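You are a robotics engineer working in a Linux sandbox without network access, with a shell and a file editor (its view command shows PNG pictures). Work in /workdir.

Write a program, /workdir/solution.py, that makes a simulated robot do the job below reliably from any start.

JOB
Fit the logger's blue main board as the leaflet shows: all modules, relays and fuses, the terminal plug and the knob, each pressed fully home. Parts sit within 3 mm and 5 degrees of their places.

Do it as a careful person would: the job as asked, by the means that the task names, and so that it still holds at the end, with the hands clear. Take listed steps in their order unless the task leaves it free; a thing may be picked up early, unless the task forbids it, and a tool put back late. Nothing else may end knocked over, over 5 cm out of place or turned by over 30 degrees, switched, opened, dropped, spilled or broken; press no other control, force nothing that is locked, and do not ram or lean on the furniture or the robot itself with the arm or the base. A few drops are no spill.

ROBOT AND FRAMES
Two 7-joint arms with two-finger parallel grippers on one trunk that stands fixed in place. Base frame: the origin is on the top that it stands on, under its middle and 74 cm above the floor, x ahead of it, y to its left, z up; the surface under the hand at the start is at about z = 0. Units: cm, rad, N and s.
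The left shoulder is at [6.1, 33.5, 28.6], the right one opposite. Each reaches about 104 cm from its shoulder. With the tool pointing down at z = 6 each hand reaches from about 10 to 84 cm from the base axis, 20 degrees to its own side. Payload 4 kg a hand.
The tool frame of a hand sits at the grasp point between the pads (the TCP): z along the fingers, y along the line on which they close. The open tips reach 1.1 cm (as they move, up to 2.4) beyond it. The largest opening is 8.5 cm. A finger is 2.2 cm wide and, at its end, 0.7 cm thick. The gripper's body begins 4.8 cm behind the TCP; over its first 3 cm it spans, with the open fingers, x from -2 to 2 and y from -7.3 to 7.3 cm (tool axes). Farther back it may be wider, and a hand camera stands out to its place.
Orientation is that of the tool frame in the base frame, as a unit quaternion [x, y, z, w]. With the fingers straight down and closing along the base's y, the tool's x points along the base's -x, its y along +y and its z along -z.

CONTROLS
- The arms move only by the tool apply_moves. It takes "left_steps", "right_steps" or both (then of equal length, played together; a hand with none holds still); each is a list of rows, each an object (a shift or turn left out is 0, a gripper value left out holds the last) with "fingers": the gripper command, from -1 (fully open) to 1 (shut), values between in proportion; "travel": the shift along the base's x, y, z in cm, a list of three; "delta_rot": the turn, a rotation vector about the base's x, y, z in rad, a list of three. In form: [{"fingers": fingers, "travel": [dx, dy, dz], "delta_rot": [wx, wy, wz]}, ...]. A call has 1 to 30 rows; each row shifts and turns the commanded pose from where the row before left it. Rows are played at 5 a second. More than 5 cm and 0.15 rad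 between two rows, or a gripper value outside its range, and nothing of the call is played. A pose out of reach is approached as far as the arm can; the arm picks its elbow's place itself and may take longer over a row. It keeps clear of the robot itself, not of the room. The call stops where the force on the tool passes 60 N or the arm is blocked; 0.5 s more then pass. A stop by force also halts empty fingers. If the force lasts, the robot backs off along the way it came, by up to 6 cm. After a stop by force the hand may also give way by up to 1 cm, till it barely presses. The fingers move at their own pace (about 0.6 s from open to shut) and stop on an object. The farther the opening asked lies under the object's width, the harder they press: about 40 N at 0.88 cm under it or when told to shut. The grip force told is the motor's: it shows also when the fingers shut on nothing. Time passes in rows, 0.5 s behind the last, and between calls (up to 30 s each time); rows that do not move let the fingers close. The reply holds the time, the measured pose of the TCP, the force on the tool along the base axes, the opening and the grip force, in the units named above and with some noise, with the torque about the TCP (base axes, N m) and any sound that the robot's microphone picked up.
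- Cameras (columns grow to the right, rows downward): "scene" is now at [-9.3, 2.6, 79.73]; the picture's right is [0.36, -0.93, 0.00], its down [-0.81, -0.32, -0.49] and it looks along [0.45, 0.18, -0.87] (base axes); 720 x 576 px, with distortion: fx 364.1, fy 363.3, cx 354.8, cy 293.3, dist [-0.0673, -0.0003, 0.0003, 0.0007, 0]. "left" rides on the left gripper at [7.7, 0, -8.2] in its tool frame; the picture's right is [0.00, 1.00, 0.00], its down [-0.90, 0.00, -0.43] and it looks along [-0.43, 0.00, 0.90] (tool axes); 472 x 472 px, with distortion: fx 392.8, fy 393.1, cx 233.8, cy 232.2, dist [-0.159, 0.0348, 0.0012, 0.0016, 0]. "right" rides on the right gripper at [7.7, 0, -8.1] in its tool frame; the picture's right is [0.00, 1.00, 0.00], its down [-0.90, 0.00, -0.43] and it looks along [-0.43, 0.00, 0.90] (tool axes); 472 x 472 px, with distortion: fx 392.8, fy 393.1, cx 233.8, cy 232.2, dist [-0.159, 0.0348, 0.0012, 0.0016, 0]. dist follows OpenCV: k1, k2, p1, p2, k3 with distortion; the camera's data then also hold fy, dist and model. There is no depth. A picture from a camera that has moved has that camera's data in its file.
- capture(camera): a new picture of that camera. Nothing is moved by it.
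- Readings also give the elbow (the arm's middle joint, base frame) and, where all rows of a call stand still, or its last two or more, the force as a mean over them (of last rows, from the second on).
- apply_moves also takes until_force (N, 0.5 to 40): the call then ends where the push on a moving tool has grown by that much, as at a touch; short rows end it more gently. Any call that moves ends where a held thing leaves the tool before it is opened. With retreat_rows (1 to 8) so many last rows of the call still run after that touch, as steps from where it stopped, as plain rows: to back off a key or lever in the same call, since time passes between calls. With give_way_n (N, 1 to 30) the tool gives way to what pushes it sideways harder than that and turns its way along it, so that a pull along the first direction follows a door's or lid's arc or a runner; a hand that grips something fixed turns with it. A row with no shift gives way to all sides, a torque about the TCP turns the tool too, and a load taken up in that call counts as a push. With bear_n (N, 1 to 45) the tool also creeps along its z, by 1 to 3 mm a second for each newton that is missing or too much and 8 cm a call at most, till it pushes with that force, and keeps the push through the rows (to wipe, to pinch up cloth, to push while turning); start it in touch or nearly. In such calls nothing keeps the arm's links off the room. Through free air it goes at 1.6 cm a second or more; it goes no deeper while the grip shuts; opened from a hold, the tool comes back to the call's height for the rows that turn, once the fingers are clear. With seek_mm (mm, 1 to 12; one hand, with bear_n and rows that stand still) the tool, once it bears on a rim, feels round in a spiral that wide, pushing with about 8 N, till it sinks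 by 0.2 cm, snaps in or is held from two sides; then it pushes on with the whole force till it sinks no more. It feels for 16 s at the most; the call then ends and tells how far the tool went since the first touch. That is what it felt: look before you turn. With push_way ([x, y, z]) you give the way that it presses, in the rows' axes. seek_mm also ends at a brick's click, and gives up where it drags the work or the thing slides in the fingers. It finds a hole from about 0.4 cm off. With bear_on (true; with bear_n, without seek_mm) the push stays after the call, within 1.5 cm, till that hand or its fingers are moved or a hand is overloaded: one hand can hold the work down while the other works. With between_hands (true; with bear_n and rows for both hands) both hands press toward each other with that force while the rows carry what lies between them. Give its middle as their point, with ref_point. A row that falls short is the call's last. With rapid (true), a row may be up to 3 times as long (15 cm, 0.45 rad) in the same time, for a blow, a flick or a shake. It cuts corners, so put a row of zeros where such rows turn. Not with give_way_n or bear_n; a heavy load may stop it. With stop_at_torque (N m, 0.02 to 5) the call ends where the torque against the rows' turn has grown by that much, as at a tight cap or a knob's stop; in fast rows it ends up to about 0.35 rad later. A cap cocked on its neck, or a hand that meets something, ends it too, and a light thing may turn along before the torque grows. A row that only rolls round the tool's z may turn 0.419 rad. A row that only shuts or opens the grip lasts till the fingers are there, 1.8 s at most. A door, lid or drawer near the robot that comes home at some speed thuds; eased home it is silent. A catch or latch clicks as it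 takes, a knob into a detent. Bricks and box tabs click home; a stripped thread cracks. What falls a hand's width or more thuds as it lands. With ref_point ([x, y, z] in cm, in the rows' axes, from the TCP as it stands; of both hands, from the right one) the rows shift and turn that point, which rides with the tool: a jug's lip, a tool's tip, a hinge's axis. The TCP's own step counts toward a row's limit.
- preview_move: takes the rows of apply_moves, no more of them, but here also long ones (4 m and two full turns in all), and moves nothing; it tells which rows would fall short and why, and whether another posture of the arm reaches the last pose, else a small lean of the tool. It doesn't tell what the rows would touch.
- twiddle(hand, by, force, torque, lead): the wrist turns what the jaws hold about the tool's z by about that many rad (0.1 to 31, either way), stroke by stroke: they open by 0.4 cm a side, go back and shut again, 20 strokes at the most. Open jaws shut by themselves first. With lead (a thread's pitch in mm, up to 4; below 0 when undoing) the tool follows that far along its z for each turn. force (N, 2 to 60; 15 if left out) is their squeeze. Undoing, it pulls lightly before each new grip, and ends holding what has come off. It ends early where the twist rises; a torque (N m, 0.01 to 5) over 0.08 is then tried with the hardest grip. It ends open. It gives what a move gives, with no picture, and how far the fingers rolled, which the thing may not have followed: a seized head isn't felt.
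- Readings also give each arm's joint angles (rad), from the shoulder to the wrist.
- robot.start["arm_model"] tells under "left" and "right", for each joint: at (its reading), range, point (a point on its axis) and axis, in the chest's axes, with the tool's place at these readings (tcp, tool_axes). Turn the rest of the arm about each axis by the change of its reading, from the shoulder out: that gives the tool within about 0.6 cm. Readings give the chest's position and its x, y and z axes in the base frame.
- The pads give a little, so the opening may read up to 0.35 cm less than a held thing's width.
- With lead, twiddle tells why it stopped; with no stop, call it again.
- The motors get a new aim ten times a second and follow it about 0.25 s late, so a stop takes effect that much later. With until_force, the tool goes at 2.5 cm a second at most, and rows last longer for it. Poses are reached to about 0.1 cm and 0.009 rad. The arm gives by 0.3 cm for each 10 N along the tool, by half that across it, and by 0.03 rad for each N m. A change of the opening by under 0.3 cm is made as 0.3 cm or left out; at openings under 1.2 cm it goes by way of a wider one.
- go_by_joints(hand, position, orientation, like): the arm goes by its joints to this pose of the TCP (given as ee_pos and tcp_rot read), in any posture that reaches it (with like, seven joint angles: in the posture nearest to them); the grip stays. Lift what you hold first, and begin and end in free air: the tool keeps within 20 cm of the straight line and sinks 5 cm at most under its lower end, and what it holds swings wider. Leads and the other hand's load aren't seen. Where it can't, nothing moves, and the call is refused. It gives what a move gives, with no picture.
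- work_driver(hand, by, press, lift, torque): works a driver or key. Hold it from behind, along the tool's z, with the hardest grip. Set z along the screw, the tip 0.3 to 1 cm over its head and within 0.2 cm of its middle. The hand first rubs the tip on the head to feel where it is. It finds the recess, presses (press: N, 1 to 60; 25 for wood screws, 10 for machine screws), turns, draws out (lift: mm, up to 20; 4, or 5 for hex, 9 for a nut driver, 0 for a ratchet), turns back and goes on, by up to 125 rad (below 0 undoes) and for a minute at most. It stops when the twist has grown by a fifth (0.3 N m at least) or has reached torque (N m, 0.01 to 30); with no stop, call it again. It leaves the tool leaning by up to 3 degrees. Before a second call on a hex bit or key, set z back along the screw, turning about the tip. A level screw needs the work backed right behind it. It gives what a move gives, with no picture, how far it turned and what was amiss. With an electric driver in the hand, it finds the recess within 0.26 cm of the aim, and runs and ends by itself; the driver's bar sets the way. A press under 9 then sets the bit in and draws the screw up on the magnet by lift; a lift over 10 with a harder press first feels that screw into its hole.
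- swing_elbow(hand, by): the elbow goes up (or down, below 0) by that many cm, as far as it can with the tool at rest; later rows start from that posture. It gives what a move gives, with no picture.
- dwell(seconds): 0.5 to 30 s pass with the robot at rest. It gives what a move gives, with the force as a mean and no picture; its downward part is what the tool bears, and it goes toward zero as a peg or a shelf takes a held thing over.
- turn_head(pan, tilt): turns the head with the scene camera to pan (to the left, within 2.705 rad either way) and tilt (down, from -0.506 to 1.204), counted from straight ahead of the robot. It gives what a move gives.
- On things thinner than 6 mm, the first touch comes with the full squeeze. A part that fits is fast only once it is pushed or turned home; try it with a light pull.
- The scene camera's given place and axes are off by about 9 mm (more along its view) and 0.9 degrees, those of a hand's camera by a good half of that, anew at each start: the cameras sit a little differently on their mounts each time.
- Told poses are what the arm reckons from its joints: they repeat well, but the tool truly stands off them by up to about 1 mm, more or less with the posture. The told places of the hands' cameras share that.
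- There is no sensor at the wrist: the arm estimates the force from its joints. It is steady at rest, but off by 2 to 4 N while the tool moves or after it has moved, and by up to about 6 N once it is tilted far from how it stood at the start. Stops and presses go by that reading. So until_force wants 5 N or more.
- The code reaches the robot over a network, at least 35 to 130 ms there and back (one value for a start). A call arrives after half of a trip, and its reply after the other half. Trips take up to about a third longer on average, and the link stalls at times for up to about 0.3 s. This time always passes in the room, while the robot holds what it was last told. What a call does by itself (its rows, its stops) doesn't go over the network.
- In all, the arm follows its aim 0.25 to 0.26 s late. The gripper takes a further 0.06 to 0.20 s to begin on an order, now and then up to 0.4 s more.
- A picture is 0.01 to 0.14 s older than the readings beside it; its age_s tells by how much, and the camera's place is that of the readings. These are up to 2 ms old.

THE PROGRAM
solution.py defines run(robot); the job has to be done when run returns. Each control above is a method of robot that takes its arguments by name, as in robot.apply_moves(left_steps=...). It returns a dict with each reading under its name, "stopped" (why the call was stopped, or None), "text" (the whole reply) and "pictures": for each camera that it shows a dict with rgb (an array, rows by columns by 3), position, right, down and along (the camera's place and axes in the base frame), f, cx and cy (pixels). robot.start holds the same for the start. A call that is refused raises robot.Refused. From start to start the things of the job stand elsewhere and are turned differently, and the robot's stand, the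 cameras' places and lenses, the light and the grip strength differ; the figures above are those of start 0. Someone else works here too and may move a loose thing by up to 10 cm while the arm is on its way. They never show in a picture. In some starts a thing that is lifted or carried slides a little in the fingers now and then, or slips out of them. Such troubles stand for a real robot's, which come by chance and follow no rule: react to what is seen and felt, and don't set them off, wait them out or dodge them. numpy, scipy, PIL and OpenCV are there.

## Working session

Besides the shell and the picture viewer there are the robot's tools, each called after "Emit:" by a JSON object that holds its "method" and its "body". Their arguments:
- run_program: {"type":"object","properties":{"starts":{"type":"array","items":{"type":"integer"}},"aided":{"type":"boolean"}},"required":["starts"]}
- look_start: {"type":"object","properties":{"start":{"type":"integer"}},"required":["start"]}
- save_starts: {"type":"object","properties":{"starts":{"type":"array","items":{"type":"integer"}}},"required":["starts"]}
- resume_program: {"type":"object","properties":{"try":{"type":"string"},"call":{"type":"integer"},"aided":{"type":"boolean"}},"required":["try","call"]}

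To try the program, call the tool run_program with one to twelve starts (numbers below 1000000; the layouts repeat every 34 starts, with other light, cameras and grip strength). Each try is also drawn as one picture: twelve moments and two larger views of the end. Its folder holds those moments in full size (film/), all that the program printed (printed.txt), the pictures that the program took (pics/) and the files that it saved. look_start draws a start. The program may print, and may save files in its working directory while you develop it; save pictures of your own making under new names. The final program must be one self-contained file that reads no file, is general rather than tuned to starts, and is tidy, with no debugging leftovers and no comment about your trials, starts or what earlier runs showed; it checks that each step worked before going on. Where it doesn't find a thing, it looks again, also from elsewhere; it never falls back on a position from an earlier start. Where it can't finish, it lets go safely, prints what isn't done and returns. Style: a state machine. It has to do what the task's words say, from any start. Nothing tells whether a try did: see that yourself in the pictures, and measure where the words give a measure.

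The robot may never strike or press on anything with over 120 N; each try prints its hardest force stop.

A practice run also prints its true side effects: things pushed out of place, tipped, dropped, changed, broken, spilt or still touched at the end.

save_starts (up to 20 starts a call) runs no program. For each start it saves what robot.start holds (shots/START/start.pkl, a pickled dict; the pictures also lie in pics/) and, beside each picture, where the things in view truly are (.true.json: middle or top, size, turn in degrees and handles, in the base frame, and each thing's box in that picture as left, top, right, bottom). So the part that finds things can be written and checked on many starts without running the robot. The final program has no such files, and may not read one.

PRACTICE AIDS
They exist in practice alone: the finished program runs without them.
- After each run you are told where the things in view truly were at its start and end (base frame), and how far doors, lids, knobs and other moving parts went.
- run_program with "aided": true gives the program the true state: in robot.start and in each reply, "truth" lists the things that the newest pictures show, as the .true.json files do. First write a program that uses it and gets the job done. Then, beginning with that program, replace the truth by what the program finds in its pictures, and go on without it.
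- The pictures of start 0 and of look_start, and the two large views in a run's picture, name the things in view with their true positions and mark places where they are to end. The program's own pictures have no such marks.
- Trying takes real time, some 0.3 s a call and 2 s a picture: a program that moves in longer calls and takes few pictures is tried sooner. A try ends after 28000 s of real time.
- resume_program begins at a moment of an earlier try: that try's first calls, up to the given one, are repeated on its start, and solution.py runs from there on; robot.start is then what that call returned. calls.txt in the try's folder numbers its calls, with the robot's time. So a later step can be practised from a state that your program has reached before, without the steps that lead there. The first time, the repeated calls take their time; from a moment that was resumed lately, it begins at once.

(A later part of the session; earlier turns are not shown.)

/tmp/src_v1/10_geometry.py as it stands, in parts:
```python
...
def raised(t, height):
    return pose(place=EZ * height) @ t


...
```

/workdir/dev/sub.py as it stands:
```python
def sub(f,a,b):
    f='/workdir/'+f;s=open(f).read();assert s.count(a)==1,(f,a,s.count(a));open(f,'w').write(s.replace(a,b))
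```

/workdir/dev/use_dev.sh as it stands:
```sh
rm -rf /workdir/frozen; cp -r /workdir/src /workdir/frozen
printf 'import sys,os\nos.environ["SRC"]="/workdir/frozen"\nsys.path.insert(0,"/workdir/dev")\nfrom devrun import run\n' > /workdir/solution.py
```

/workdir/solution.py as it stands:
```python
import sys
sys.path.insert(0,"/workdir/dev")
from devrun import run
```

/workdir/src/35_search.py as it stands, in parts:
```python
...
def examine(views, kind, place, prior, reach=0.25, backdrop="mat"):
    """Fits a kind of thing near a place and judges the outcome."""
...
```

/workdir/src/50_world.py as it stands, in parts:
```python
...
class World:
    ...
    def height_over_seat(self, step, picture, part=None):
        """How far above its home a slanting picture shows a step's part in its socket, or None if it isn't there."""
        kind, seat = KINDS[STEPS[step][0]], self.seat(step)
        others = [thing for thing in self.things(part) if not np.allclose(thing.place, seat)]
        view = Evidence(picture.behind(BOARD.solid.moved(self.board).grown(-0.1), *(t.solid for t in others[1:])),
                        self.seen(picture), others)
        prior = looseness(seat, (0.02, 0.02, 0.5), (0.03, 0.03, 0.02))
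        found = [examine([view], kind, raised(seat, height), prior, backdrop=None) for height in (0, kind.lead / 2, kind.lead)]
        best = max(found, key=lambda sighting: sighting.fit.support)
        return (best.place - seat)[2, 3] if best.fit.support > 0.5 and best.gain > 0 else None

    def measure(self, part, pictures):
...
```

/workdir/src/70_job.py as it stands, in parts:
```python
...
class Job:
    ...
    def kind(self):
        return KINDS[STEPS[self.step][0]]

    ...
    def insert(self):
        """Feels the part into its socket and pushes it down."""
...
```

```bash
cd /workdir; python3 - <<'E'
import sys;sys.path.insert(0,'/workdir/dev')
from sub import sub
sub('src/50_world.py','''        found = [examine([view], kind, raised(seat, height), prior, backdrop=None) for height in (0, kind.lead / 2, kind.lead)]
        best = max(found, key=lambda sighting: sighting.fit.support)
        return (best.place - seat)[2, 3] if best.fit.support > 0.5 and best.gain > 0 else None
''','''        best = max((examine([view], kind, raised(seat, share * kind.lead), prior, backdrop=None) for share in (0, 0.5, 1)),
                   key=lambda sighting: sighting.fit.support)
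        there = best.fit.support > 0.5 and best.fit.count > 25 and best.gain > -0.8 * kind.model.radius ** 2
        return (best.place - seat)[2, 3] if there else None
''')
E
sh dev/use_dev.sh
```

```text
(no output)
```

Emit:
{"method": "run_program", "body": {"starts": [0,1], "aided": true}}

```text
start 0: the program ran to its end; ended at 1606 s after 1236 calls; force stops 0; side effects: none; picture: runs/015_start0/film.png
truly, at the start (base frame, cm): blue main board middle [40.9, 26.6, 2.1], turned -145.0 degrees; display module middle [41.2, 56.6, 0.9], turned 70.0 degrees; controller module middle [37.1, 46.5, 0.9], turned -58.0 degrees; red driver module middle [31.3, 4.8, 1.4], turned 144.0 degrees; purple shunt module middle [6.7, 23.6, 1.0], turned 62.0 degrees; orange relay middle [28.9, 38.0, 1.1], turned -173.0 degrees; orange relay middle [18.2, 17.8, 1.1], turned 158.0 degrees; red blade fuse middle [63.8, 32.3, 0.2], turned -11.0 degrees; blue blade fuse middle [50.7, 40.8, 0.2], turned 107.0 degrees; green terminal plug middle [23.5, 20.7, 0.8], turned 40.0 degrees; silver knob middle [18.3, 29.8, 0.9], turned -160.0 degrees; logger leaflet middle [51.6, 1.3, 13.3], turned -137.0 degrees; fuse stand middle [59.4, 48.8, 0.6], turned -135.0 degrees
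truly, at the end (base frame, cm): blue main board middle [40.9, 26.6, 2.1], turned -145.0 degrees; display module middle [48.2, 27.0, 3.0], turned -145.0 degrees; controller module middle [45.6, 31.5, 3.0], turned -145.0 degrees; red driver module middle [42.0, 22.7, 3.4], turned -145.0 degrees; purple shunt module middle [6.7, 23.6, 1.0], turned 62.0 degrees; orange relay middle [28.9, 38.0, 1.1], turned -173.0 degrees; orange relay middle [18.2, 17.8, 1.1], turned 158.0 degrees; red blade fuse middle [63.8, 32.3, 0.2], turned -11.0 degrees; blue blade fuse middle [50.7, 40.8, 0.2], turned 107.0 degrees; green terminal plug middle [23.5, 20.7, 0.8], turned 40.0 degrees; silver knob middle [18.3, 29.8, 0.9], turned -160.0 degrees
0
[pick] step 3 #1217 pic 1217 t 1575 real 933 (robot 720)
   confirm True (6.68 23.59 -0.10 y61.9 t0.0)  TRUE d[-0.02 -0.01 -0.12] y62 t0 pic 1220
  !! SETBACK in pick step 3 #1220: there is no room for the fingers
[recover] step 3 #1220 pic 1220 t 1581 real 934 (robot 721)
[find] step 3 #1222 pic 1222 t 1582 real 936 (robot 722)
[inspect] step 3 #1222 pic 1222 t 1582 real 936 (robot 722)
   measure shunt (6.70 23.59 -0.10 y61.7 t0.1) g35.5 q0.80 s0.87 n401 sc0.84 lead 9.16 TRUE d[ 0.   -0.01 -0.13] y62 t0 pic 1229
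   settle table (6.74 23.55 -0.02 y61.9 t0.0)  TRUE d[ 0.04 -0.05 -0.04] y62 t0
[plan] step 3 #1229 pic 1229 t 1593 real 941 (robot 726)
   plan right w2.20 30l>30l table (22.00 7.00 0.00 y45.0 t0.0) cost 3.0
[pick] step 3 #1230 pic 1230 t 1593 real 944 (robot 727)
   confirm True (6.67 23.60 -0.10 y61.6 t0.0)  TRUE d[-0.03 -0.   -0.13] y62 t0 pic 1233
  !! SETBACK in pick step 3 #1233: there is no room for the fingers
[finish] step 3 #1233 pic 1233 t 1599 real 947 (robot 729)
Not fitted: shunt, relay, relay, red fuse, blue fuse, plug, knob (there is no room for the fingers).
SUMMARY calls 1236 pics 1233 t 1606 real 948 (robot 730) fitted 3 setbacks [(0, 'inspect', "it can't be made out"), (0, 'insert', 'the part does not go into its socket'), (0, 'insert', 'the part does not go into its socket'), (0, 'insert', 'the part does not go into its socket'), (0, 'line_up', 'the board is not where it was'), (1, 'insert', 'the part does not go into its socket'), (1, 'insert', 'the part does not go into its socket'), (2, 'insert', 'the part does not go into its socket'), (2, 'insert', 'the part does not go into its socket'), (2, 'insert', 'the part does not go into its socket'), (2, 'insert', 'the part does not go into its socket'), (3, 'pick', 'there is no room for the fingers'), (3, 'pick', 'there is no room for the fingers'), (3, 'pick', 'there is no room for the fingers'), (3, 'pick', 'there is no room for the fingers'), (3, 'pick', 'there is no room for the fingers'), (3, 'pick', 'there is no room for the fingers'), (3, 'pick', 'there is no room for the fingers'), (3, 'pick', 'there is no room for the fingers'), (3, 'pick', 'there is no room for the fingers'), (3, 'pick', 'there is no room for the fingers'), (3, 'pick', 'there is no room for the fingers'), (3, 'pick', 'there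 is no room for the fingers'), (3, 'pick', 'there is no room for the fingers'), (3, 'pick', 'there is no room for the fingers'), (3, 'pick', 'there is no room for the fingers')]

start 1: the program ran to its end; ended at 2108 s after 1709 calls; force stops 0; side effects: none; picture: runs/015_start1/film.png
truly, at the start (base frame, cm): blue main board middle [25.8, 3.4, 2.1], turned 93.0 degrees; display module middle [23.1, 33.9, 0.9], turned 8.0 degrees; controller module middle [11.8, 20.0, 0.9], turned -168.0 degrees; red driver module middle [33.1, -30.9, 1.4], turned -114.0 degrees; purple shunt module middle [27.2, -39.2, 1.0], turned 161.0 degrees; orange relay middle [23.5, -13.1, 1.1], turned 67.0 degrees; orange relay middle [22.0, -31.3, 1.1], turned 56.0 degrees; red blade fuse middle [48.8, 31.3, 0.2], turned 105.0 degrees; blue blade fuse middle [17.1, 27.5, 0.2], turned -79.0 degrees; green terminal plug middle [16.5, -24.6, 0.8], turned -82.0 degrees; silver knob middle [22.4, -19.4, 0.9], turned -155.0 degrees; logger leaflet middle [50.4, -16.9, 13.3], turned -89.0 degrees; fuse stand middle [27.5, 26.5, 0.6], turned -90.0 degrees
truly, at the end (base frame, cm): blue main board middle [25.8, 3.4, 2.1], turned 93.0 degrees; display module middle [22.3, -3.1, 3.0], turned 93.0 degrees; controller module middle [27.6, -3.4, 3.8], turned 94.0 degrees; red driver module middle [33.1, -30.9, 1.4], turned -114.0 degrees; purple shunt module middle [27.2, -39.2, 1.0], turned 161.0 degrees; orange relay middle [23.5, -13.1, 1.1], turned 67.0 degrees; orange relay middle [22.0, -31.3, 1.1], turned 56.0 degrees; red blade fuse middle [48.8, 31.3, 0.2], turned 105.0 degrees; blue blade fuse middle [17.1, 27.5, 0.2], turned -79.0 degrees; green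 terminal plug middle [16.5, -24.6, 0.8], turned -82.0 degrees; silver knob middle [22.4, -19.4, 0.9], turned -155.0 degrees
  #1699 rel [-0.05  0.03  0.64  0.   -0.2   0.26] F [-1.0, 1.9, 6.3] w 1.66 
     #1700 rel [-0.05  0.03  0.64  0.   -0.2   0.26] F [-0.9, 1.8, 6.3] w 1.66 
     #1701 rel [-0.05  0.03  0.64  0.17 -0.21  0.25] F [-2.5, 1.7, 6.5] w 1.66 
     #1702 rel [-0.06  0.03  0.63  0.32 -0.22  0.15] F [-4.0, 1.5, 6.8] w 1.66 
     #1703 rel [-0.06  0.03  0.63  0.47 -0.21  0.06] F [-5.7, 1.2, 7.2] w 1.66 
     #1704 rel [-0.05  0.02  0.62  0.22 -0.13 -0.08] F [-5.6, -0.4, 6.8] w 1.66 
     #1705 rel [-0.06  0.04  0.62  0.31  0.11 -0.09] F [-5.4, -1.4, 6.4] w 1.66 
     #1706 rel [-0.06  0.03  0.62 -0.01  0.28 -0.06] F [-3.5, -2.8, 5.2] w 1.66 
  !! SETBACK in insert step 1 #1706: the part does not go into its socket
[recover] step 1 #1706 pic 1682 t 2101 real 1173 (robot 970)
     #1707 apply_moves STOP stopped in row 5 (left hand): the held thing left the tool; the commanded pose is now the measured one
  !! SETBACK in recover step 1 #1707: it has slipped out of the fingers
[finish] step 1 #1707 pic 1682 t 2103 real 1174 (robot 970)
Not fitted: controller, driver, shunt, relay, relay, red fuse, blue fuse, plug, knob (it has slipped out of the fingers).
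SUMMARY calls 1709 pics 1682 t 2108 real 1175 (robot 972) fitted 1 setbacks [(0, 'insert', 'the part does not go into its socket'), (0, 'insert', 'the part does not go into its socket'), (0, 'set_down', 'it has slipped out of the fingers'), (0, 'insert', 'the part does not go into its socket'), (0, 'insert', 'the part does not go into its socket'), (0, 'insert', 'the part does not go into its socket'), (0, 'pick', 'it has slipped out of the fingers'), (0, 'insert', 'the part does not go into its socket'), (0, 'insert', 'the part does not go into its socket'), (1, 'inspect', "it can't be made out"), (1, 'insert', 'the part does not go into its socket'), (1, 'insert', 'the part does not go into its socket'), (1, 'carry', 'it has slipped out of the fingers'), (1, 'inspect', "it can't be made out"), (1, 'inspect', "it can't be made out"), (1, 'insert', 'the part does not go into its socket'), (1, 'insert', 'the part does not go into its socket'), (1, 'insert', 'the part does not go into its socket'), (1, 'insert', 'the part does not go into its socket'), (1, 'insert', 'the part does not go into its socket'), (1, 'insert', 'the part does not go into its socket'), (1, 'insert', 'the part does not go into its socket'), (1, 'insert', 'the part does not go into its socket'), (1, 'recover', 'it has slipped out of the fingers')]
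```

```bash
cd /workdir; wc -l src/* dev/*.py; ls runs
```

```text
    20 src/00_head.py
   160 src/10_geometry.py
    69 src/15_model.py
   158 src/20_things.py
   205 src/30_vision.py
   305 src/35_search.py
   331 src/40_arm.py
    77 src/45_room.py
   256 src/50_world.py
   209 src/55_plan.py
   120 src/60_rig.py
   139 src/65_moves.py
   478 src/70_job.py
    43 dev/ba.py
    32 dev/base.py
     3 dev/build.py
    15 dev/colours.py
    90 dev/devrun.py
    63 dev/dims.py
    26 dev/exp1.py
    12 dev/fitboard.py
    16 dev/fitparts.py
    53 dev/gather.py
    33 dev/hooks.py
    47 dev/kin0.py
     4 dev/lib.py
    20 dev/map.py
    19 dev/meas.py
     9 dev/mont.py
    16 dev/ov.py
    11 dev/pics.py
    43 dev/replay.py
    50 dev/shapes.py
     7 dev/showlog.py
     2 dev/sub.py
    14 dev/t_a.py
    19 dev/t_cal.py
    15 dev/t_grid.py
    13 dev/t_held.py
    15 dev/t_home.py
    36 dev/t_plan.py
    14 dev/t_q.py
    28 dev/t_room.py
    40 dev/t_search.py
    11 dev/t_sides.py
    15 dev/t_track.py
    11 dev/zero.py
  3372 total
002_start1
004_start1
005_start1
006_start1
007_start7
008_start7
009_start4
010_start4
011_start4
012_start4
013_start4
014_start4
015_start0
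015_start1
```

```bash
cd /workdir; cat src/00_head.py src/10_geometry.py src/15_model.py
```

```text
"""Fits the logger's main board in the order of its leaflet.

The head camera finds the table, the leaflet, the board and the loose parts. The hand
cameras are calibrated on the board and then measure each part on the table, in the
fingers and in its socket, by fitting box models to the edges in the picture. A planner
with its own kinematics picks arm, grip and route, and sets a part down in between where
it has to be turned upright or passed to the other arm. A state machine (Job) drives it.

Lengths are in cm, angles in rad; poses are 4 x 4 matrices in the base frame.
"""
import copy
import itertools
from dataclasses import dataclass
from functools import lru_cache

import cv2
import numpy as np
from scipy.ndimage import distance_transform_edt
from scipy.spatial import ConvexHull
from scipy.spatial.transform import Rotation
# ---------------------------------------------------------------------------- geometry

EX, EY, EZ = np.eye(3)
CORNERS = np.array(list(itertools.product((-1.0, 1.0), repeat=3)))


def unit(v):
    return v / np.maximum(np.linalg.norm(v, axis=-1, keepdims=True), 1e-9)


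def turn(vector):
    return Rotation.from_rotvec(vector).as_matrix()


def turn_vector(matrix):
    return Rotation.from_matrix(matrix).as_rotvec()


def pose(rotation=None, place=(0, 0, 0)):
    out = np.eye(4)
    out[:3, :3] = np.eye(3) if rotation is None else rotation
    out[:3, 3] = place
    return out


def flat_pose(x, y, yaw, z=0.0):
    return pose(turn(EZ * yaw), (x, y, z))


def inverse(t):
    return pose(t[:3, :3].T, -t[:3, :3].T @ t[:3, 3])


def carry(t, points):
    return np.asarray(points, float) @ t[:3, :3].T + t[:3, 3]


def raised(t, height):
    return pose(place=EZ * height) @ t


def nudge(step, about=(0, 0, 0)):
    """The motion that turns by step[3:] about a point and shifts by step[:3]."""
    rotation = turn(step[3:])
    return pose(rotation, step[:3] + about - rotation @ about)


def difference(a, b, about=(0, 0, 0)):
    """The step that nudge() needs to bring pose b onto pose a."""
    motion = a @ inverse(b)
    return np.r_[carry(motion, about) - about, turn_vector(motion[:3, :3])]


def lifting(direction):
    """The least rotation that makes a direction point up."""
    axis = np.cross(direction, EZ)
    return turn((unit(axis) if np.linalg.norm(axis) > 1e-6 else EX) * np.arccos(np.clip(direction[2], -1, 1)))


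def heading(v):
    return np.arctan2(v[1], v[0])


def level(angle):
    return np.array([np.cos(angle), np.sin(angle), 0.0])


class Boxes:
    """A set of oriented boxes: middles, axes (as columns) and half sizes."""

    def __init__(self, middle=(), axes=(), half=()):
        self.middle = np.reshape(middle, (-1, 3)).astype(float)
        self.axes = np.reshape(axes, (-1, 3, 3)).astype(float)
        self.half = np.reshape(half, (-1, 3)).astype(float)

    @staticmethod
    def of(spans):
        """Boxes along the axes, each given as (x0, x1, y0, y1, z0, z1)."""
        spans = np.reshape(spans, (-1, 3, 2))
        return Boxes(spans.mean(2), [np.eye(3)] * len(spans), np.ptp(spans, axis=2) / 2)

    @staticmethod
    def join(sets):
        sets = [Boxes(), *sets]
        return Boxes(*(np.concatenate([getattr(s, name) for s in sets])
                       for name in ("middle", "axes", "half")))

    def __len__(self):
        return len(self.middle)

    def __getitem__(self, which):
        return Boxes(self.middle[which], self.axes[which], self.half[which])

    def moved(self, t):
        return Boxes(carry(t, self.middle), t[:3, :3] @ self.axes, self.half)

    def grown(self, margin):
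        return Boxes(self.middle, self.axes, self.half + margin)

    def corners(self):
        return self.middle[:, None] + (CORNERS * self.half[:, None]) @ self.axes.transpose(0, 2, 1)

    def bottom(self):
        return (self.middle[:, 2] - (np.abs(self.axes[:, 2]) * self.half).sum(1)).min()

    def bottoms(self, poses):
        """The height of the lowest corner for each pose of the set."""
        return (poses[:, 2, :3] @ self.corners().reshape(-1, 3).T).min(1) + poses[:, 2, 3]

    def near(self, point, reach):
        return self[self.distance(point)[0] < reach]

    def _along_axes(self, vectors):
        vectors = np.reshape(vectors, (-1, 3))
        return (vectors @ self.axes.transpose(1, 0, 2).reshape(3, -1)).reshape(len(vectors), len(self), 3)

    def local(self, points):
        """Each point in the frame of each box."""
        return self._along_axes(points) - np.einsum("bi,bij->bj", self.middle, self.axes)

    def distance(self, points):
        """Signed distance of each point from each box."""
        x, y, z = np.moveaxis(np.abs(self.local(points)) - self.half, 2, 0)
        outside = np.sqrt(np.maximum(x, 0) ** 2 + np.maximum(y, 0) ** 2 + np.maximum(z, 0) ** 2)
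        return outside + np.minimum(np.maximum(np.maximum(x, y), z), 0)

    def entry(self, origin, rays):
        """Where each ray enters each box, in lengths of the ray (inf for a miss)."""
        start, rate = self.local(origin), 1 / (self._along_axes(rays) + 1e-12)
        centre, reach = -start * rate, self.half * np.abs(rate)
        first, last = np.moveaxis(centre - reach, 2, 0), np.moveaxis(centre + reach, 2, 0)
        near = np.maximum(np.maximum(first[0], first[1]), first[2])
        far = np.minimum(np.minimum(last[0], last[1]), last[2])
        return np.where((near <= far) & (near > 0), near, np.inf)

    def separation(self, other):
        """Pair by pair, the widest gap along any separating axis (below 0: they overlap)."""
        r = self.axes.transpose(0, 2, 1) @ other.axes
        t = np.einsum("ni,nij->nj", other.middle - self.middle, self.axes)
        a, b, size = self.half, other.half, np.abs(r)
        own = np.abs(t) - a - np.einsum("nij,nj->ni", size, b)
        theirs = np.abs(np.einsum("ni,nij->nj", t, r)) - b - np.einsum("nij,ni->nj", size, a)
        i, j = [1, 2, 0], [2, 0, 1]
        across = (np.abs(t[:, j, None] * r[:, i] - t[:, i, None] * r[:, j])
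                  - a[:, i, None] * size[:, j] - a[:, j, None] * size[:, i]
                  - b[:, None, i] * size[:, :, j] - b[:, None, j] * size[:, :, i])
        length = np.sqrt(np.maximum(1 - r * r, 1e-12))
        across = np.where(length > 0.05, across / length, -np.inf)
        return np.hstack([own, theirs, across.reshape(-1, 9)]).max(1)

    def clearance(self, poses, shape, enough=1.0):
        """For each pose of another set of boxes, how far it stays from these (at most enough)."""
        rotations, origins = poses[:, :3, :3], poses[:, :3, 3]
        placed = Boxes(shape.middle @ rotations.transpose(0, 2, 1) + origins[:, None],
                       rotations[:, None] @ shape.axes, np.tile(shape.half, (len(poses), 1)))
        gap = np.full(len(placed), float(enough))
        theirs, mine = np.nonzero(self.distance(placed.middle) < np.linalg.norm(placed.half, axis=1)[:, None] + enough)
        if len(mine):
            np.minimum.at(gap, theirs, placed[theirs].separation(self[mine]))
        return gap.reshape(len(poses), -1).min(1)
# ---------------------------------------------------------------------------- box models

# Colours as they show in a picture that is balanced on the table's mat.
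COLOURS = {
    "mat": (100, 140, 100), "black": (42, 43, 43), "hole": (6, 7, 7), "steel": (132, 134, 129),
    "white": (195, 193, 178), "board": (18, 42, 86), "laminate": (26, 68, 36), "pine": (25, 52, 33),
    "screen": (62, 87, 163), "red": (178, 52, 44), "wine": (95, 24, 18), "violet": (62, 32, 78),
    "orange": (205, 104, 30), "green": (55, 130, 66), "blue": (45, 95, 180), "navy": (20, 34, 58),
    "grey": (111, 114, 108), "solder": (100, 105, 98), "mirror": (130, 188, 134),
}
PAINTS = list(COLOURS)
DULL_PAINTS = ("black", "hole", "mirror", "solder", "navy")
PALETTE = np.array(list(COLOURS.values()), np.float32)


def block(paint, x, y, length, depth, low, high):
    return paint, Boxes([(x, y, (low + high) / 2)], [np.eye(3)], [(length / 2, depth / 2, (high - low) / 2)])


def drum(paint, x, y, diameter, low, high, count=4):
    """An upright cylinder, as the union of slats turned about its axis."""
    half_angle = np.pi / 2 / count
    radius = diameter / 2 / np.sqrt(np.sinc(1 / count))
    half = (radius * np.cos(half_angle), radius * np.sin(half_angle), (high - low) / 2)
    return paint, Boxes([(x, y, (low + high) / 2)] * count,
                        [turn(EZ * 2 * half_angle * k) for k in range(count)], [half] * count)


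class Model:
    """A rigid thing made of painted boxes, with points along its edges."""

    def __init__(self, pieces, spacing=0.12):
        self.boxes = Boxes.join(boxes for _, boxes in pieces)
        self.paints = np.concatenate([[PAINTS.index(paint)] * len(boxes) for paint, boxes in pieces])
        corners = self.boxes.corners().reshape(-1, 3)
        self.low, self.high = corners.min(0), corners.max(0)
        self.middle, self.radius = (self.low + self.high) / 2, np.linalg.norm(self.high - self.low) / 2
        self.hull = Boxes([self.middle], [np.eye(3)], [(self.high - self.low) / 2])
        self.solid = self.boxes[self.boxes.half.min(1) > 0.02]
        points, ways = [], []
        for middle, axes, half in zip(self.boxes.middle, self.boxes.axes, self.boxes.half):
            for axis in np.nonzero(half > 0.09)[0]:
                count = max(1, int(2 * half[axis] / spacing) - 1)
                for corner in CORNERS[CORNERS[:, axis] > 0]:
                    local = np.tile(corner, (count, 1))
                    local[:, axis] = np.linspace(-1, 1, count + 2)[1:-1]
                    points.append(middle + (local * half) @ axes.T)
                    ways += [axes[:, axis]] * count
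        points = np.vstack(points)
        exposed = self.boxes.distance(points).min(1) > -0.004
        self.points, self.ways = points[exposed], np.array(ways)[exposed]

    def placed(self, rotation, middle):
        return pose(rotation, middle - rotation @ self.middle)

    def laid(self, rotation, x, y, height=0.0):
        """The pose with its middle over a point and its lowest corner at a height."""
        place = self.placed(rotation, np.array([x, y, 0.0]))
        return raised(place, height - self.boxes.moved(place).bottom())

    def resting_sides(self):
        """The directions that can point up when the thing lies still on a table."""
        weight = np.average(self.boxes.middle, axis=0, weights=self.boxes.half.prod(1))
        planes = ConvexHull(self.boxes.corners().reshape(-1, 3)).equations
        normals, depths = planes[:, :3], -planes[:, 3] - planes[:, :3] @ weight
        slant = normals @ normals.T
        others = slant < np.cos(0.02)
        steady = ~(others & (depths[:, None] * (slant + 0.07 * np.sqrt(np.abs(1 - slant ** 2))) > depths)).any(1)
        return -normals[steady][np.argsort(depths[steady])]
```

```bash
cd /workdir; cat src/70_job.py
```

```text
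# ---------------------------------------------------------------------------- the job

PATIENCE = 14       # setbacks allowed for each step
CLOSE, FAR = 17.0, 30.0     # how far a hand camera stays from what it measures, and from what it looks for
CLEAR_LEAD = 1.0    # the lead over its double that tells which way round a part lies
FEELING, SEATING, PRESSING = 7.0, 20.0, 34.0    # forces
WIGGLE = [radius * level(2 * np.pi * k / count) for radius, count in ((0.1, 8), (0.19, 12)) for k in range(count)]
ROUGH_BOARD = looseness(np.eye(4), (1.0, 1.0, 1.0), (0.03, 0.03, 0.1))
FLAT_BOARD = looseness(np.eye(4), (3.0, 3.0, 0.02), (0.0005, 0.0005, 0.2))
KNOWN_BOARD = looseness(np.eye(4), (0.02, 0.02, 0.02), (0.0005, 0.0005, 0.0005))
FINGERS_DOWN = pose(turn(EY * np.pi))


class Job:
    """The state machine: each state does one stage of the job, checks it and returns the next state."""

    def __init__(self, robot):
        self.rig, self.world = Rig(robot), World()
        self.mover = Mover(self.rig, self.world)
        self.pan = robot.start["head pan, tilt"][0]
        self.step = self.part = self.move = self.trouble = None
        self.setbacks, self.banned, self.duds = 0, set(), []
        self.misses, self.pressed, self.reviewed = 0, False, False

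    def run(self):
        state = self.survey
        while state is not None:
            try:
                state = state()
            except Setback as setback:
                self.setbacks, self.trouble = self.setbacks + 1, setback
                state = self.after_setback(state)

    def after_setback(self, state):
        if isinstance(self.trouble, Dropped) and self.mover.hold:
            for reach, worth in ((5, 0.3), (12, 0.03), (22, 0.005)):
                self.world.hint(self.mover.held_place()[:3, 3], reach, worth)
            self.mover.hold = None
        if self.setbacks > PATIENCE:
            return self.finish
        return state if self.step is None else self.recover

    @property
    def kind(self):
        return KINDS[STEPS[self.step][0]]

    # -------------------------------------------------------------- getting to know the table

    def scan(self):
        """Head pictures to both sides and, last, of the middle."""
        pictures = []
        for side in (-0.8, 0.8, 0.0):
            self.rig.turn_head(self.pan + side)
            pictures.append(self.rig.picture("scene"))
        return pictures

    def place_room(self, pictures):
        world = self.world
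        world.table = Table(pictures)
        sighting = next(filter(None, map(world.place_board, pictures[::-1])), None)
        if sighting:
            world.place_leaflet(pictures[-1])
        world.walls = world.table.walls(world.leaflet)
        return sighting

    def survey(self):
        """Finds table, board and leaflet with the head camera and parks the arms."""
        sighting = self.place_room(self.scan())
        self.mover.choose_rests()
        self.mover.park(*HANDS, floor=UNSEEN_FLOOR)
        if not sighting:
            raise Setback("the main board is not to be seen")
        self.pan = heading(self.world.board[:3, 3] - HEAD[:3])
        if not self.place_room(self.scan()) or self.world.leaflet is None:
            raise Setback("the main board or the leaflet is not to be seen")
        return self.calibrate

    def calibrate_hand(self, hand):
        rig, world, tried, pictures, fits = self.rig, self.world, [], [], []

        def novelty(cameras):
            turns = [np.einsum("nij,ij->n", cameras[:, :3, :3], picture.pose[:3, :3]) for picture in tried]
            return sum(4 * np.exp(trace - 3) for trace in turns)

        for _ in range(7):
            picture = self.mover.look(world.board[:3, 3] + 2.5 * EZ, 27, (0.55,) if pictures else (0, 0.3, 0.55),
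                                      novelty, (hand,))
            tried.append(picture)
            view = Evidence(picture, world.seen(picture))
            sighting = search([view], BOARD_KIND, world.board[:3, 3] + DECK * EZ, ROUGH_BOARD, 0.7)
            if sighting.fit.support > 0.5:
                pictures.append(picture)
                fits.append(sighting.fit)
                flat = flat_pose(*sighting.place[:2, 3], heading(sighting.place[:3, 0]))
                rig.mounts[hand], world.board = calibrate(pictures, fits, flat, FLAT_BOARD)
            if len(fits) == 4:
                break
        misses = [difference(picture.told @ rig.mounts[hand] @ inverse(picture.pose) @ fit.place, world.board,
                             world.board[:3, 3])[:3] for picture, fit in zip(pictures, fits)]
        if len(fits) < 4 or np.abs(misses).max() > 0.3:
            raise Setback(f"the {hand} camera's pictures of the board do not agree")

    def calibrate(self):
        """Works out from pictures of the board how each camera sits on its mount."""
        rig, world = self.rig, self.world
        for hand in HANDS:
            self.calibrate_hand(hand)
        self.mover.park(*HANDS)
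        pictures, board = self.scan(), world.board
        sighting = search([Evidence(pictures[-1], world.seen(pictures[-1]))], BOARD_KIND, board[:3, 3] + DECK * EZ,
                          ROUGH_BOARD)
        rig.mounts["scene"] = calibrate(pictures[-1:], [sighting.fit], board, KNOWN_BOARD)[0]
        for picture in pictures:
            picture.pose = picture.told @ rig.mounts["scene"]
        world.place_leaflet(pictures[-1], world.leaflet)
        world.table = Table(pictures)
        world.walls = world.table.walls(world.leaflet)
        world.note_spots(pictures)
        return self.take_stock

    def look_at(self, spot):
        """Notes what lies round a spot of the table; returns the picture, unless no hand gets there."""
        try:
            picture = self.mover.look(spot + EZ, FAR, (0, 0.35, 0.7), lambda cameras: 3 * (1 + cameras[:, 2, 2]))
        except Unreachable:
            self.world.tick_off(spot)
            return None
        self.world.observe(picture)
        self.world.tick_off(spot, picture)
        return picture

    def take_stock(self):
        """Looks at all that stands out from the mat."""
        while self.world.missing() and (spot := self.world.best_spot(1.5)) is not None:
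            self.look_at(spot)
        return self.next_step

    def review_room(self):
        """Follows the board and the leaflet if they have been moved."""
        world, before = self.world, self.world.board
        picture = self.rig.picture("scene")
        bare = picture.behind(*(thing.solid for thing in world.things()[1:]))
        fit = fit_pose([bare], BOARD, before, ON_TABLE, (3, 2, 2))
        if fit.support < 0.45 or np.linalg.norm(difference(fit.place, before, before[:3, 3]) * (1, 1, 1, 0, 0, 10)) > 0.4:
            sighting = world.place_board(picture)
            if sighting and (sighting.fit.support < 0.45 or sighting.fit.count < max(300, fit.count)):
                world.board = before
        world.place_leaflet(picture, world.leaflet)

    # -------------------------------------------------------------- one step of the leaflet

    def next_step(self):
        """Takes up the first step that isn't done."""
        self.step = next((step for step in range(len(STEPS)) if step not in self.world.fitted), None)
        self.setbacks, self.banned, self.duds, self.misses = 0, set(), [], 0
        return self.final_check if self.step is None else self.find

    def suspect(self, picture, kind):
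        """Notes something in a part's colours that doesn't lie flat on the table, unless it proved a dud."""
        for point in self.world.evidence(picture).seeds(kind, 1.2, 3, 1.0):
            if self.world.plain(picture, point) and all(np.linalg.norm(point - dud) > 2.5 for dud in self.duds):
                self.world.loose.append(Thing(kind, kind.model.placed(np.eye(3), point), "propped"))
                return

    def look_for(self, kind):
        """Searches the likely spots, then what the head camera shows anew, then the rest of the table."""
        world = self.world
        for least in (0.6, 0.6, 0.15):
            while not world.of_kind(kind) and (spot := world.best_spot(least)) is not None:
                picture = self.look_at(spot)
                if picture is not None and not world.of_kind(kind) and kind is self.kind:
                    self.suspect(picture, kind)
            if world.of_kind(kind):
                return
            self.mover.park(*HANDS)
            world.note_spots(self.scan())
            world.hint(world.board[:3, 3], 10, 0.01)
        self.duds = []
        raise Setback("it is nowhere to be seen")

    def find(self):
        """Picks out the part for this step."""
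        self.look_for(self.kind)
        self.part = min(self.world.of_kind(self.kind), key=lambda thing: (not thing.checked, thing.where != "table"))
        return self.inspect

    def inspect(self):
        """Measures the part in close pictures until it is clear how it lies and which way round."""
        world, part, pictures = self.world, self.part, []

        def rate(cameras):
            cost = sameness(pictures, part.middle)(cameras)
            if part.kind.double is None or part.lead > CLEAR_LEAD:
                return cost
            telling = np.repeat([telling_apart(part.kind, part.place, eye) for eye in cameras[::8, :3, 3]], 8)
            return cost + 3 * (1 - telling / telling.max())

        def look(*arguments):
            pictures.append(self.mover.look(part.middle, *arguments, without=part))
            if world.on_board(part):
                world.register(pictures[-1])

        look(CLOSE + 3, (0, 0.3, 0.6), lambda cameras: 3 + 3 * cameras[:, 2, 2])
        world.observe(pictures[0], None if part.where == "table" else part)
        if part not in world.loose:
            raise Setback("it is no longer where it was")
        for _ in range(3):
            look(CLOSE, (0.5, 0.8, 1.1), rate)
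            sighting, lead = world.measure(part, pictures)
            if sighting.score < LIKELY or lead > CLEAR_LEAD:
                break
        if sighting.score < LIKELY:
            self.duds.append(part.middle)
            world.forget(part)
            world.hint(part.middle, 11, 0.02)
            raise Setback("it can't be made out")
        part.place, part.lead = sighting.place, min(lead, 2 * CLEAR_LEAD)
        world.settle(part, self.step, pictures)
        return self.press if part.where == "board" else self.plan

    def plan(self):
        """Chooses the next move of the part."""
        world, part = self.world, self.part
        if part.kind in FUSES and not world.of_kind(KINDS["stand"]) and self.setbacks < 3:
            self.look_for(KINDS["stand"])
        self.review_room()
        planner = self.mover.planner(part.kind, part, self.banned)
        self.move = planner.plan(Station(part.place, part.where), world.goals(self.step), world.slots(part.kind))
        if self.move is None:
            self.banned = set()
            raise Setback("there is no way to take it")
        return self.pick

    def standoff(self, station, grip):
        """The tool pose from which the hand has a free way to the part at a station."""
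        tool = self.mover.planner(self.kind, self.part).passage(self.move.hand, station, grip, self.move.width)
        if tool is None:
            raise Setback("there is no room for the fingers")
        return tool

    def pick(self):
        """Checks from above that the part is still there, grips it and lifts it."""
        rig, mover, world, part, move, hand = self.rig, self.mover, self.world, self.part, self.move, self.move.hand
        rig.open(hand, move.width + GAPE)
        mover.travel(hand, move.postures[0])
        picture = rig.picture(hand)
        if not world.confirm(part, picture):
            return self.inspect
        world.observe(picture, part)
        tool = part.place @ move.grip
        rig.glide(hand, self.standoff(Station(part.place, part.where), move.grip))
        self.banned.add(move.key)
        if rig.sink(hand, tool, 10) > 0.3:
            raise Setback("the fingers met something on their way to the part")
        rig.open(hand, 0)
        if not -0.4 < rig.width(hand) - move.width < 0.25:
            rig.open(hand, move.width + GAPE)
            raise Setback("the fingers did not close on the part")
        offset = pinched(inverse(rig.tool(hand)) @ part.place, move.grip)
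        mover.hold = Hold(hand, part, rig.width(hand), offset, offset)
        world.forget(part)
        if rig.rise(hand, STANDOFF):
            raise Setback("the part would not lift")
        self.measure_hold(rig.picture(hand))
        self.banned.discard(move.key)
        return self.carry

    def measure_hold(self, picture):
        """Follows the part in the fingers."""
        hold, tool = self.mover.hold, self.rig.tool(self.mover.hold.hand)
        self.mover.check_hold()
        fit = fit_held(picture, self.kind, tool, tool @ hold.anchor, hold.spread)
        if fit.support < 0.3:
            raise Setback("the part is not in the fingers as it should be")
        hold.offset = inverse(tool) @ fit.place
        if np.linalg.norm(difference(hold.offset, hold.anchor, hold.anchor[:3, 3]) * (1, 1, 1, 3, 3, 3)) > 0.3:
            hold.anchor, hold.spread = hold.offset, Hold.spread

    def carry(self):
        """Takes the part to above its next station."""
        end = self.move.end
        self.mover.travel(self.move.hand, self.move.postures[1])
        return self.line_up if end.where in SOCKETS else self.set_down

    def let_go(self, station):
        """Opens the fingers and draws the hand back; the part is then at the station."""
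        rig, mover, hand = self.rig, self.mover, self.move.hand
        place, grip = mover.held_place(), inverse(mover.hold.offset)
        clear = mover.planner(self.kind).passage(hand, Station(place, station.where), grip, self.move.width)
        self.part = Thing(self.kind, station.place, station.where, True, mover.hold.part.lead)
        self.world.loose.append(self.part)
        mover.hold, self.pressed = None, False
        rig.open(hand, self.move.width + GAPE)
        rig.glide(hand, raised(rig.aims[hand], STANDOFF) if clear is None else clear, 1.0)

    def set_down(self):
        """Lowers the part till it touches the table."""
        rig, mover, world, move, hand = self.rig, self.mover, self.world, self.move, self.move.hand
        picture = rig.picture(hand)
        self.measure_hold(picture)
        world.observe(picture.behind(self.kind.model.hull.grown(0.3).moved(mover.held_place())))
        grip = inverse(mover.hold.offset)
        self.standoff(move.end, grip)
        if rig.sink(hand, raised(move.end.place @ grip, 0.3), 8) < 0.15:
            rig.rise(hand, -0.8, 0.06, until_force=5)
        rig.ease_off(hand)
        if mover.held_place()[2, 3] - move.end.place[2, 3] > 0.5:
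            raise Setback("something is under the part")
        self.let_go(move.end)
        return self.inspect

    def sight_socket(self):
        """Measures the held part and its socket in one picture."""
        world, end = self.world, self.move.end
        picture = self.rig.picture(self.move.hand)
        self.measure_hold(picture)
        picture = picture.behind(self.kind.model.solid.grown(0.1).moved(self.mover.held_place()))
        motion = world.follow_board(picture) if end.where == "board" else world.follow_stand(picture)
        if motion is None:
            raise Setback(f"the {end.where} is not where it was")
        end.place = motion @ end.place

    def steer(self, depth, aside=(0, 0, 0), step=0.8, **options):
        """Sends the held part to a depth below the rim of its socket."""
        place = raised(self.move.end.place @ pose(place=aside), self.kind.lead - depth)
        return self.rig.glide(self.move.hand, place @ inverse(self.mover.hold.offset), step, **options)

    def in_socket(self):
        """Where the held part is: across its socket, and below the rim."""
        x, y, z = (inverse(self.move.end.place) @ self.mover.held_place())[:3, 3]
        return np.array([x, y, 0.0]), self.kind.lead - z

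    def line_up(self):
        """Brings the part over its socket and measures both again from there."""
        if self.in_socket()[1] > -2:
            self.rig.rise(self.move.hand, self.in_socket()[1] + 1.2)
        self.sight_socket()
        self.standoff(self.move.end, inverse(self.mover.hold.offset))
        if self.steer(-0.8, until_force=10):
            raise Setback("something is in the way over the socket")
        self.sight_socket()
        self.steer(-0.35, until_force=FEELING)
        self.rig.snapped = False
        return self.insert

    def touch_rim(self):
        """Corrects the held part's pose along the line of sight, now that it is known to stand on the rim."""
        hold, depth = self.mover.hold, self.in_socket()[1]
        sight = unit(hold.offset[:3, 3] - (self.rig.cameras[hold.hand] @ self.rig.mounts[hold.hand])[:3, 3])
        rise = min(self.rig.tool(hold.hand)[2, :3] @ sight, -0.5)
        hold.offset = hold.anchor = pose(place=sight * depth / rise) @ hold.offset
        hold.spread = 0.04

    def wiggle(self):
        """Slides the part about on the rim under a light load; tells where it sank in, or None."""
        self.steer(-0.15)
        for aside in (np.zeros(3), *WIGGLE):
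            self.steer(FEELING * GIVE, aside, 0.2)
            across, depth = self.in_socket()
            if depth > 0.13:
                return across
        return None

    def insert(self):
        """Feels the part into its socket and pushes it down."""
        rig, hand, end, lead = self.rig, self.move.hand, self.move.end, self.kind.lead
        self.steer(lead, step=0.08, until_force=FEELING)
        across, depth = self.in_socket()
        if depth < 0.55 * lead and not rig.snapped:
            if abs(depth) < 0.4:
                self.touch_rim()
            across = self.wiggle()
        if across is not None:
            for force in (FEELING,) if end.where == "stand" else (SEATING, 1.4 * SEATING):
                if not rig.snapped:
                    self.steer(lead + force * GIVE, across, 0.1, until_force=force)
            across, depth = self.in_socket()
            if rig.snapped or (depth > 0.55 * lead and np.linalg.norm(across) < 0.35):
                rig.ease_off(hand)
                self.let_go(end)
                return self.inspect if end.where == "stand" else self.verify
        self.misses += 1
        if self.misses % 2:
            return self.line_up
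        self.banned.add(self.move.key)
        self.mover.hold.part.lead = -CLEAR_LEAD * (self.misses % 4 == 0)
        raise Setback("the part does not go into its socket")

    def press(self):
        """Pushes the part home from above with the shut fingers."""
        rig, model = self.rig, self.kind.model
        top = self.world.seat(self.step) @ pose(place=(self.kind.clasps[0].frame[0, 3], 0, model.high[2]))
        tools = [(3 * abs(lean) + (quarter % 2 == 0), top @ pose(turn(EZ * quarter * np.pi / 2) @ turn(EY * lean))
                  @ FINGERS_DOWN @ pose(place=-EZ * tip_reach(0))) for quarter in range(4) for lean in (0, -0.3, 0.3)]
        hand = self.mover.reach([(cost, hand, raised(tool, 4)) for cost, tool in tools for hand in HANDS],
                                0, self.part, 0.1, 3.6)
        rig.snapped, self.pressed = False, True
        rig.rise(hand, -3.0, until_force=10)
        rig.rise(hand, -1.3 - PRESSING * GIVE, 0.1, until_force=PRESSING)
        rig.rise(hand, 5.0)
        return self.verify

    def verify(self):
        """Measures how the part sits on the board; it is home once it is down and has snapped or been pressed."""
        world, pictures, middle = self.world, [], carry(self.world.seat(self.step), self.kind.model.middle)
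        while len(pictures) < 2:
            picture = self.mover.look(middle, CLOSE, (0.75, 0.95), sameness(pictures, middle), without=self.part)
            pictures.append(picture)
            if world.follow_board(picture) is None:
                raise Setback("the board is not where it was")
            height = world.height_over_seat(self.step, picture, self.part)
            if height is not None and height < 0.2 and (self.rig.snapped or self.pressed):
                world.forget(self.part)
                world.fitted.add(self.step)
                return self.next_step
            if height is not None and height < self.kind.lead - 0.25 and not self.pressed:
                return self.press
        raise Setback("the part is not home")

    # -------------------------------------------------------------- setbacks and the end

    def back_off(self):
        """Raises each hand that is low over the table."""
        for hand in HANDS:
            tool = self.rig.tool(hand)
            height = self.mover.shape(hand, 0).moved(tool).bottom()
            if height < 7:
                self.rig.glide(hand, raised(tool, 7.5 - height), 1.0)

    def recover(self):
        """Gets clear, lays down a part that is still held and starts the step anew."""
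        mover, hold = self.mover, self.mover.hold
        self.back_off()
        self.review_room()
        if hold is None:
            return self.find
        mover.check_hold()
        self.move = mover.planner(self.kind).set_aside(hold.hand, mover.held_place(), inverse(hold.offset), hold.width)
        if self.move is None:
            raise Setback("there is no place to lay the part down")
        return self.carry

    def final_check(self):
        """Looks over the whole board from two sides and presses again what doesn't show as home."""
        world, pictures = self.world, []
        doubtful, middle = set(world.fitted), world.board[:3, 3] + 3 * EZ
        while doubtful and len(pictures) < 4 and not self.reviewed:
            picture = self.mover.look(middle, 22, (0.55, 0.75), sameness(pictures, middle))
            pictures.append(picture)
            world.follow_board(picture)
            heights = {step: world.height_over_seat(step, picture) for step in doubtful}
            doubtful = {step for step, height in heights.items() if height is None or height > 0.22}
        if self.reviewed or not doubtful:
            return self.finish
        self.reviewed = True
        world.fitted -= doubtful
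        world.loose += [Thing(KINDS[STEPS[step][0]], world.seat(step), "board", True, CLEAR_LEAD) for step in doubtful]
        return self.next_step

    def finish(self):
        """Lets go, takes the hands away and tells what is left undone."""
        rig, mover = self.rig, self.mover
        try:
            if mover.hold:
                hand = mover.hold.hand
                rig.sink(hand, raised(rig.tool(hand), -mover.shape(hand, 0).moved(rig.tool(hand)).bottom()), FEELING)
                mover.hold = None
                rig.open(hand, min(rig.width(hand) + GAPE, FULL_OPENING))
            self.back_off()
            mover.park(*HANDS)
        except Setback as setback:
            print(f"The arms could not be parked: {setback}.")
        undone = [name for step, (name, _, _) in enumerate(STEPS) if step not in self.world.fitted]
        print(f"Not fitted: {', '.join(undone)} ({self.trouble})." if undone else "All parts are fitted.")


def run(robot):
    Job(robot).run()
```

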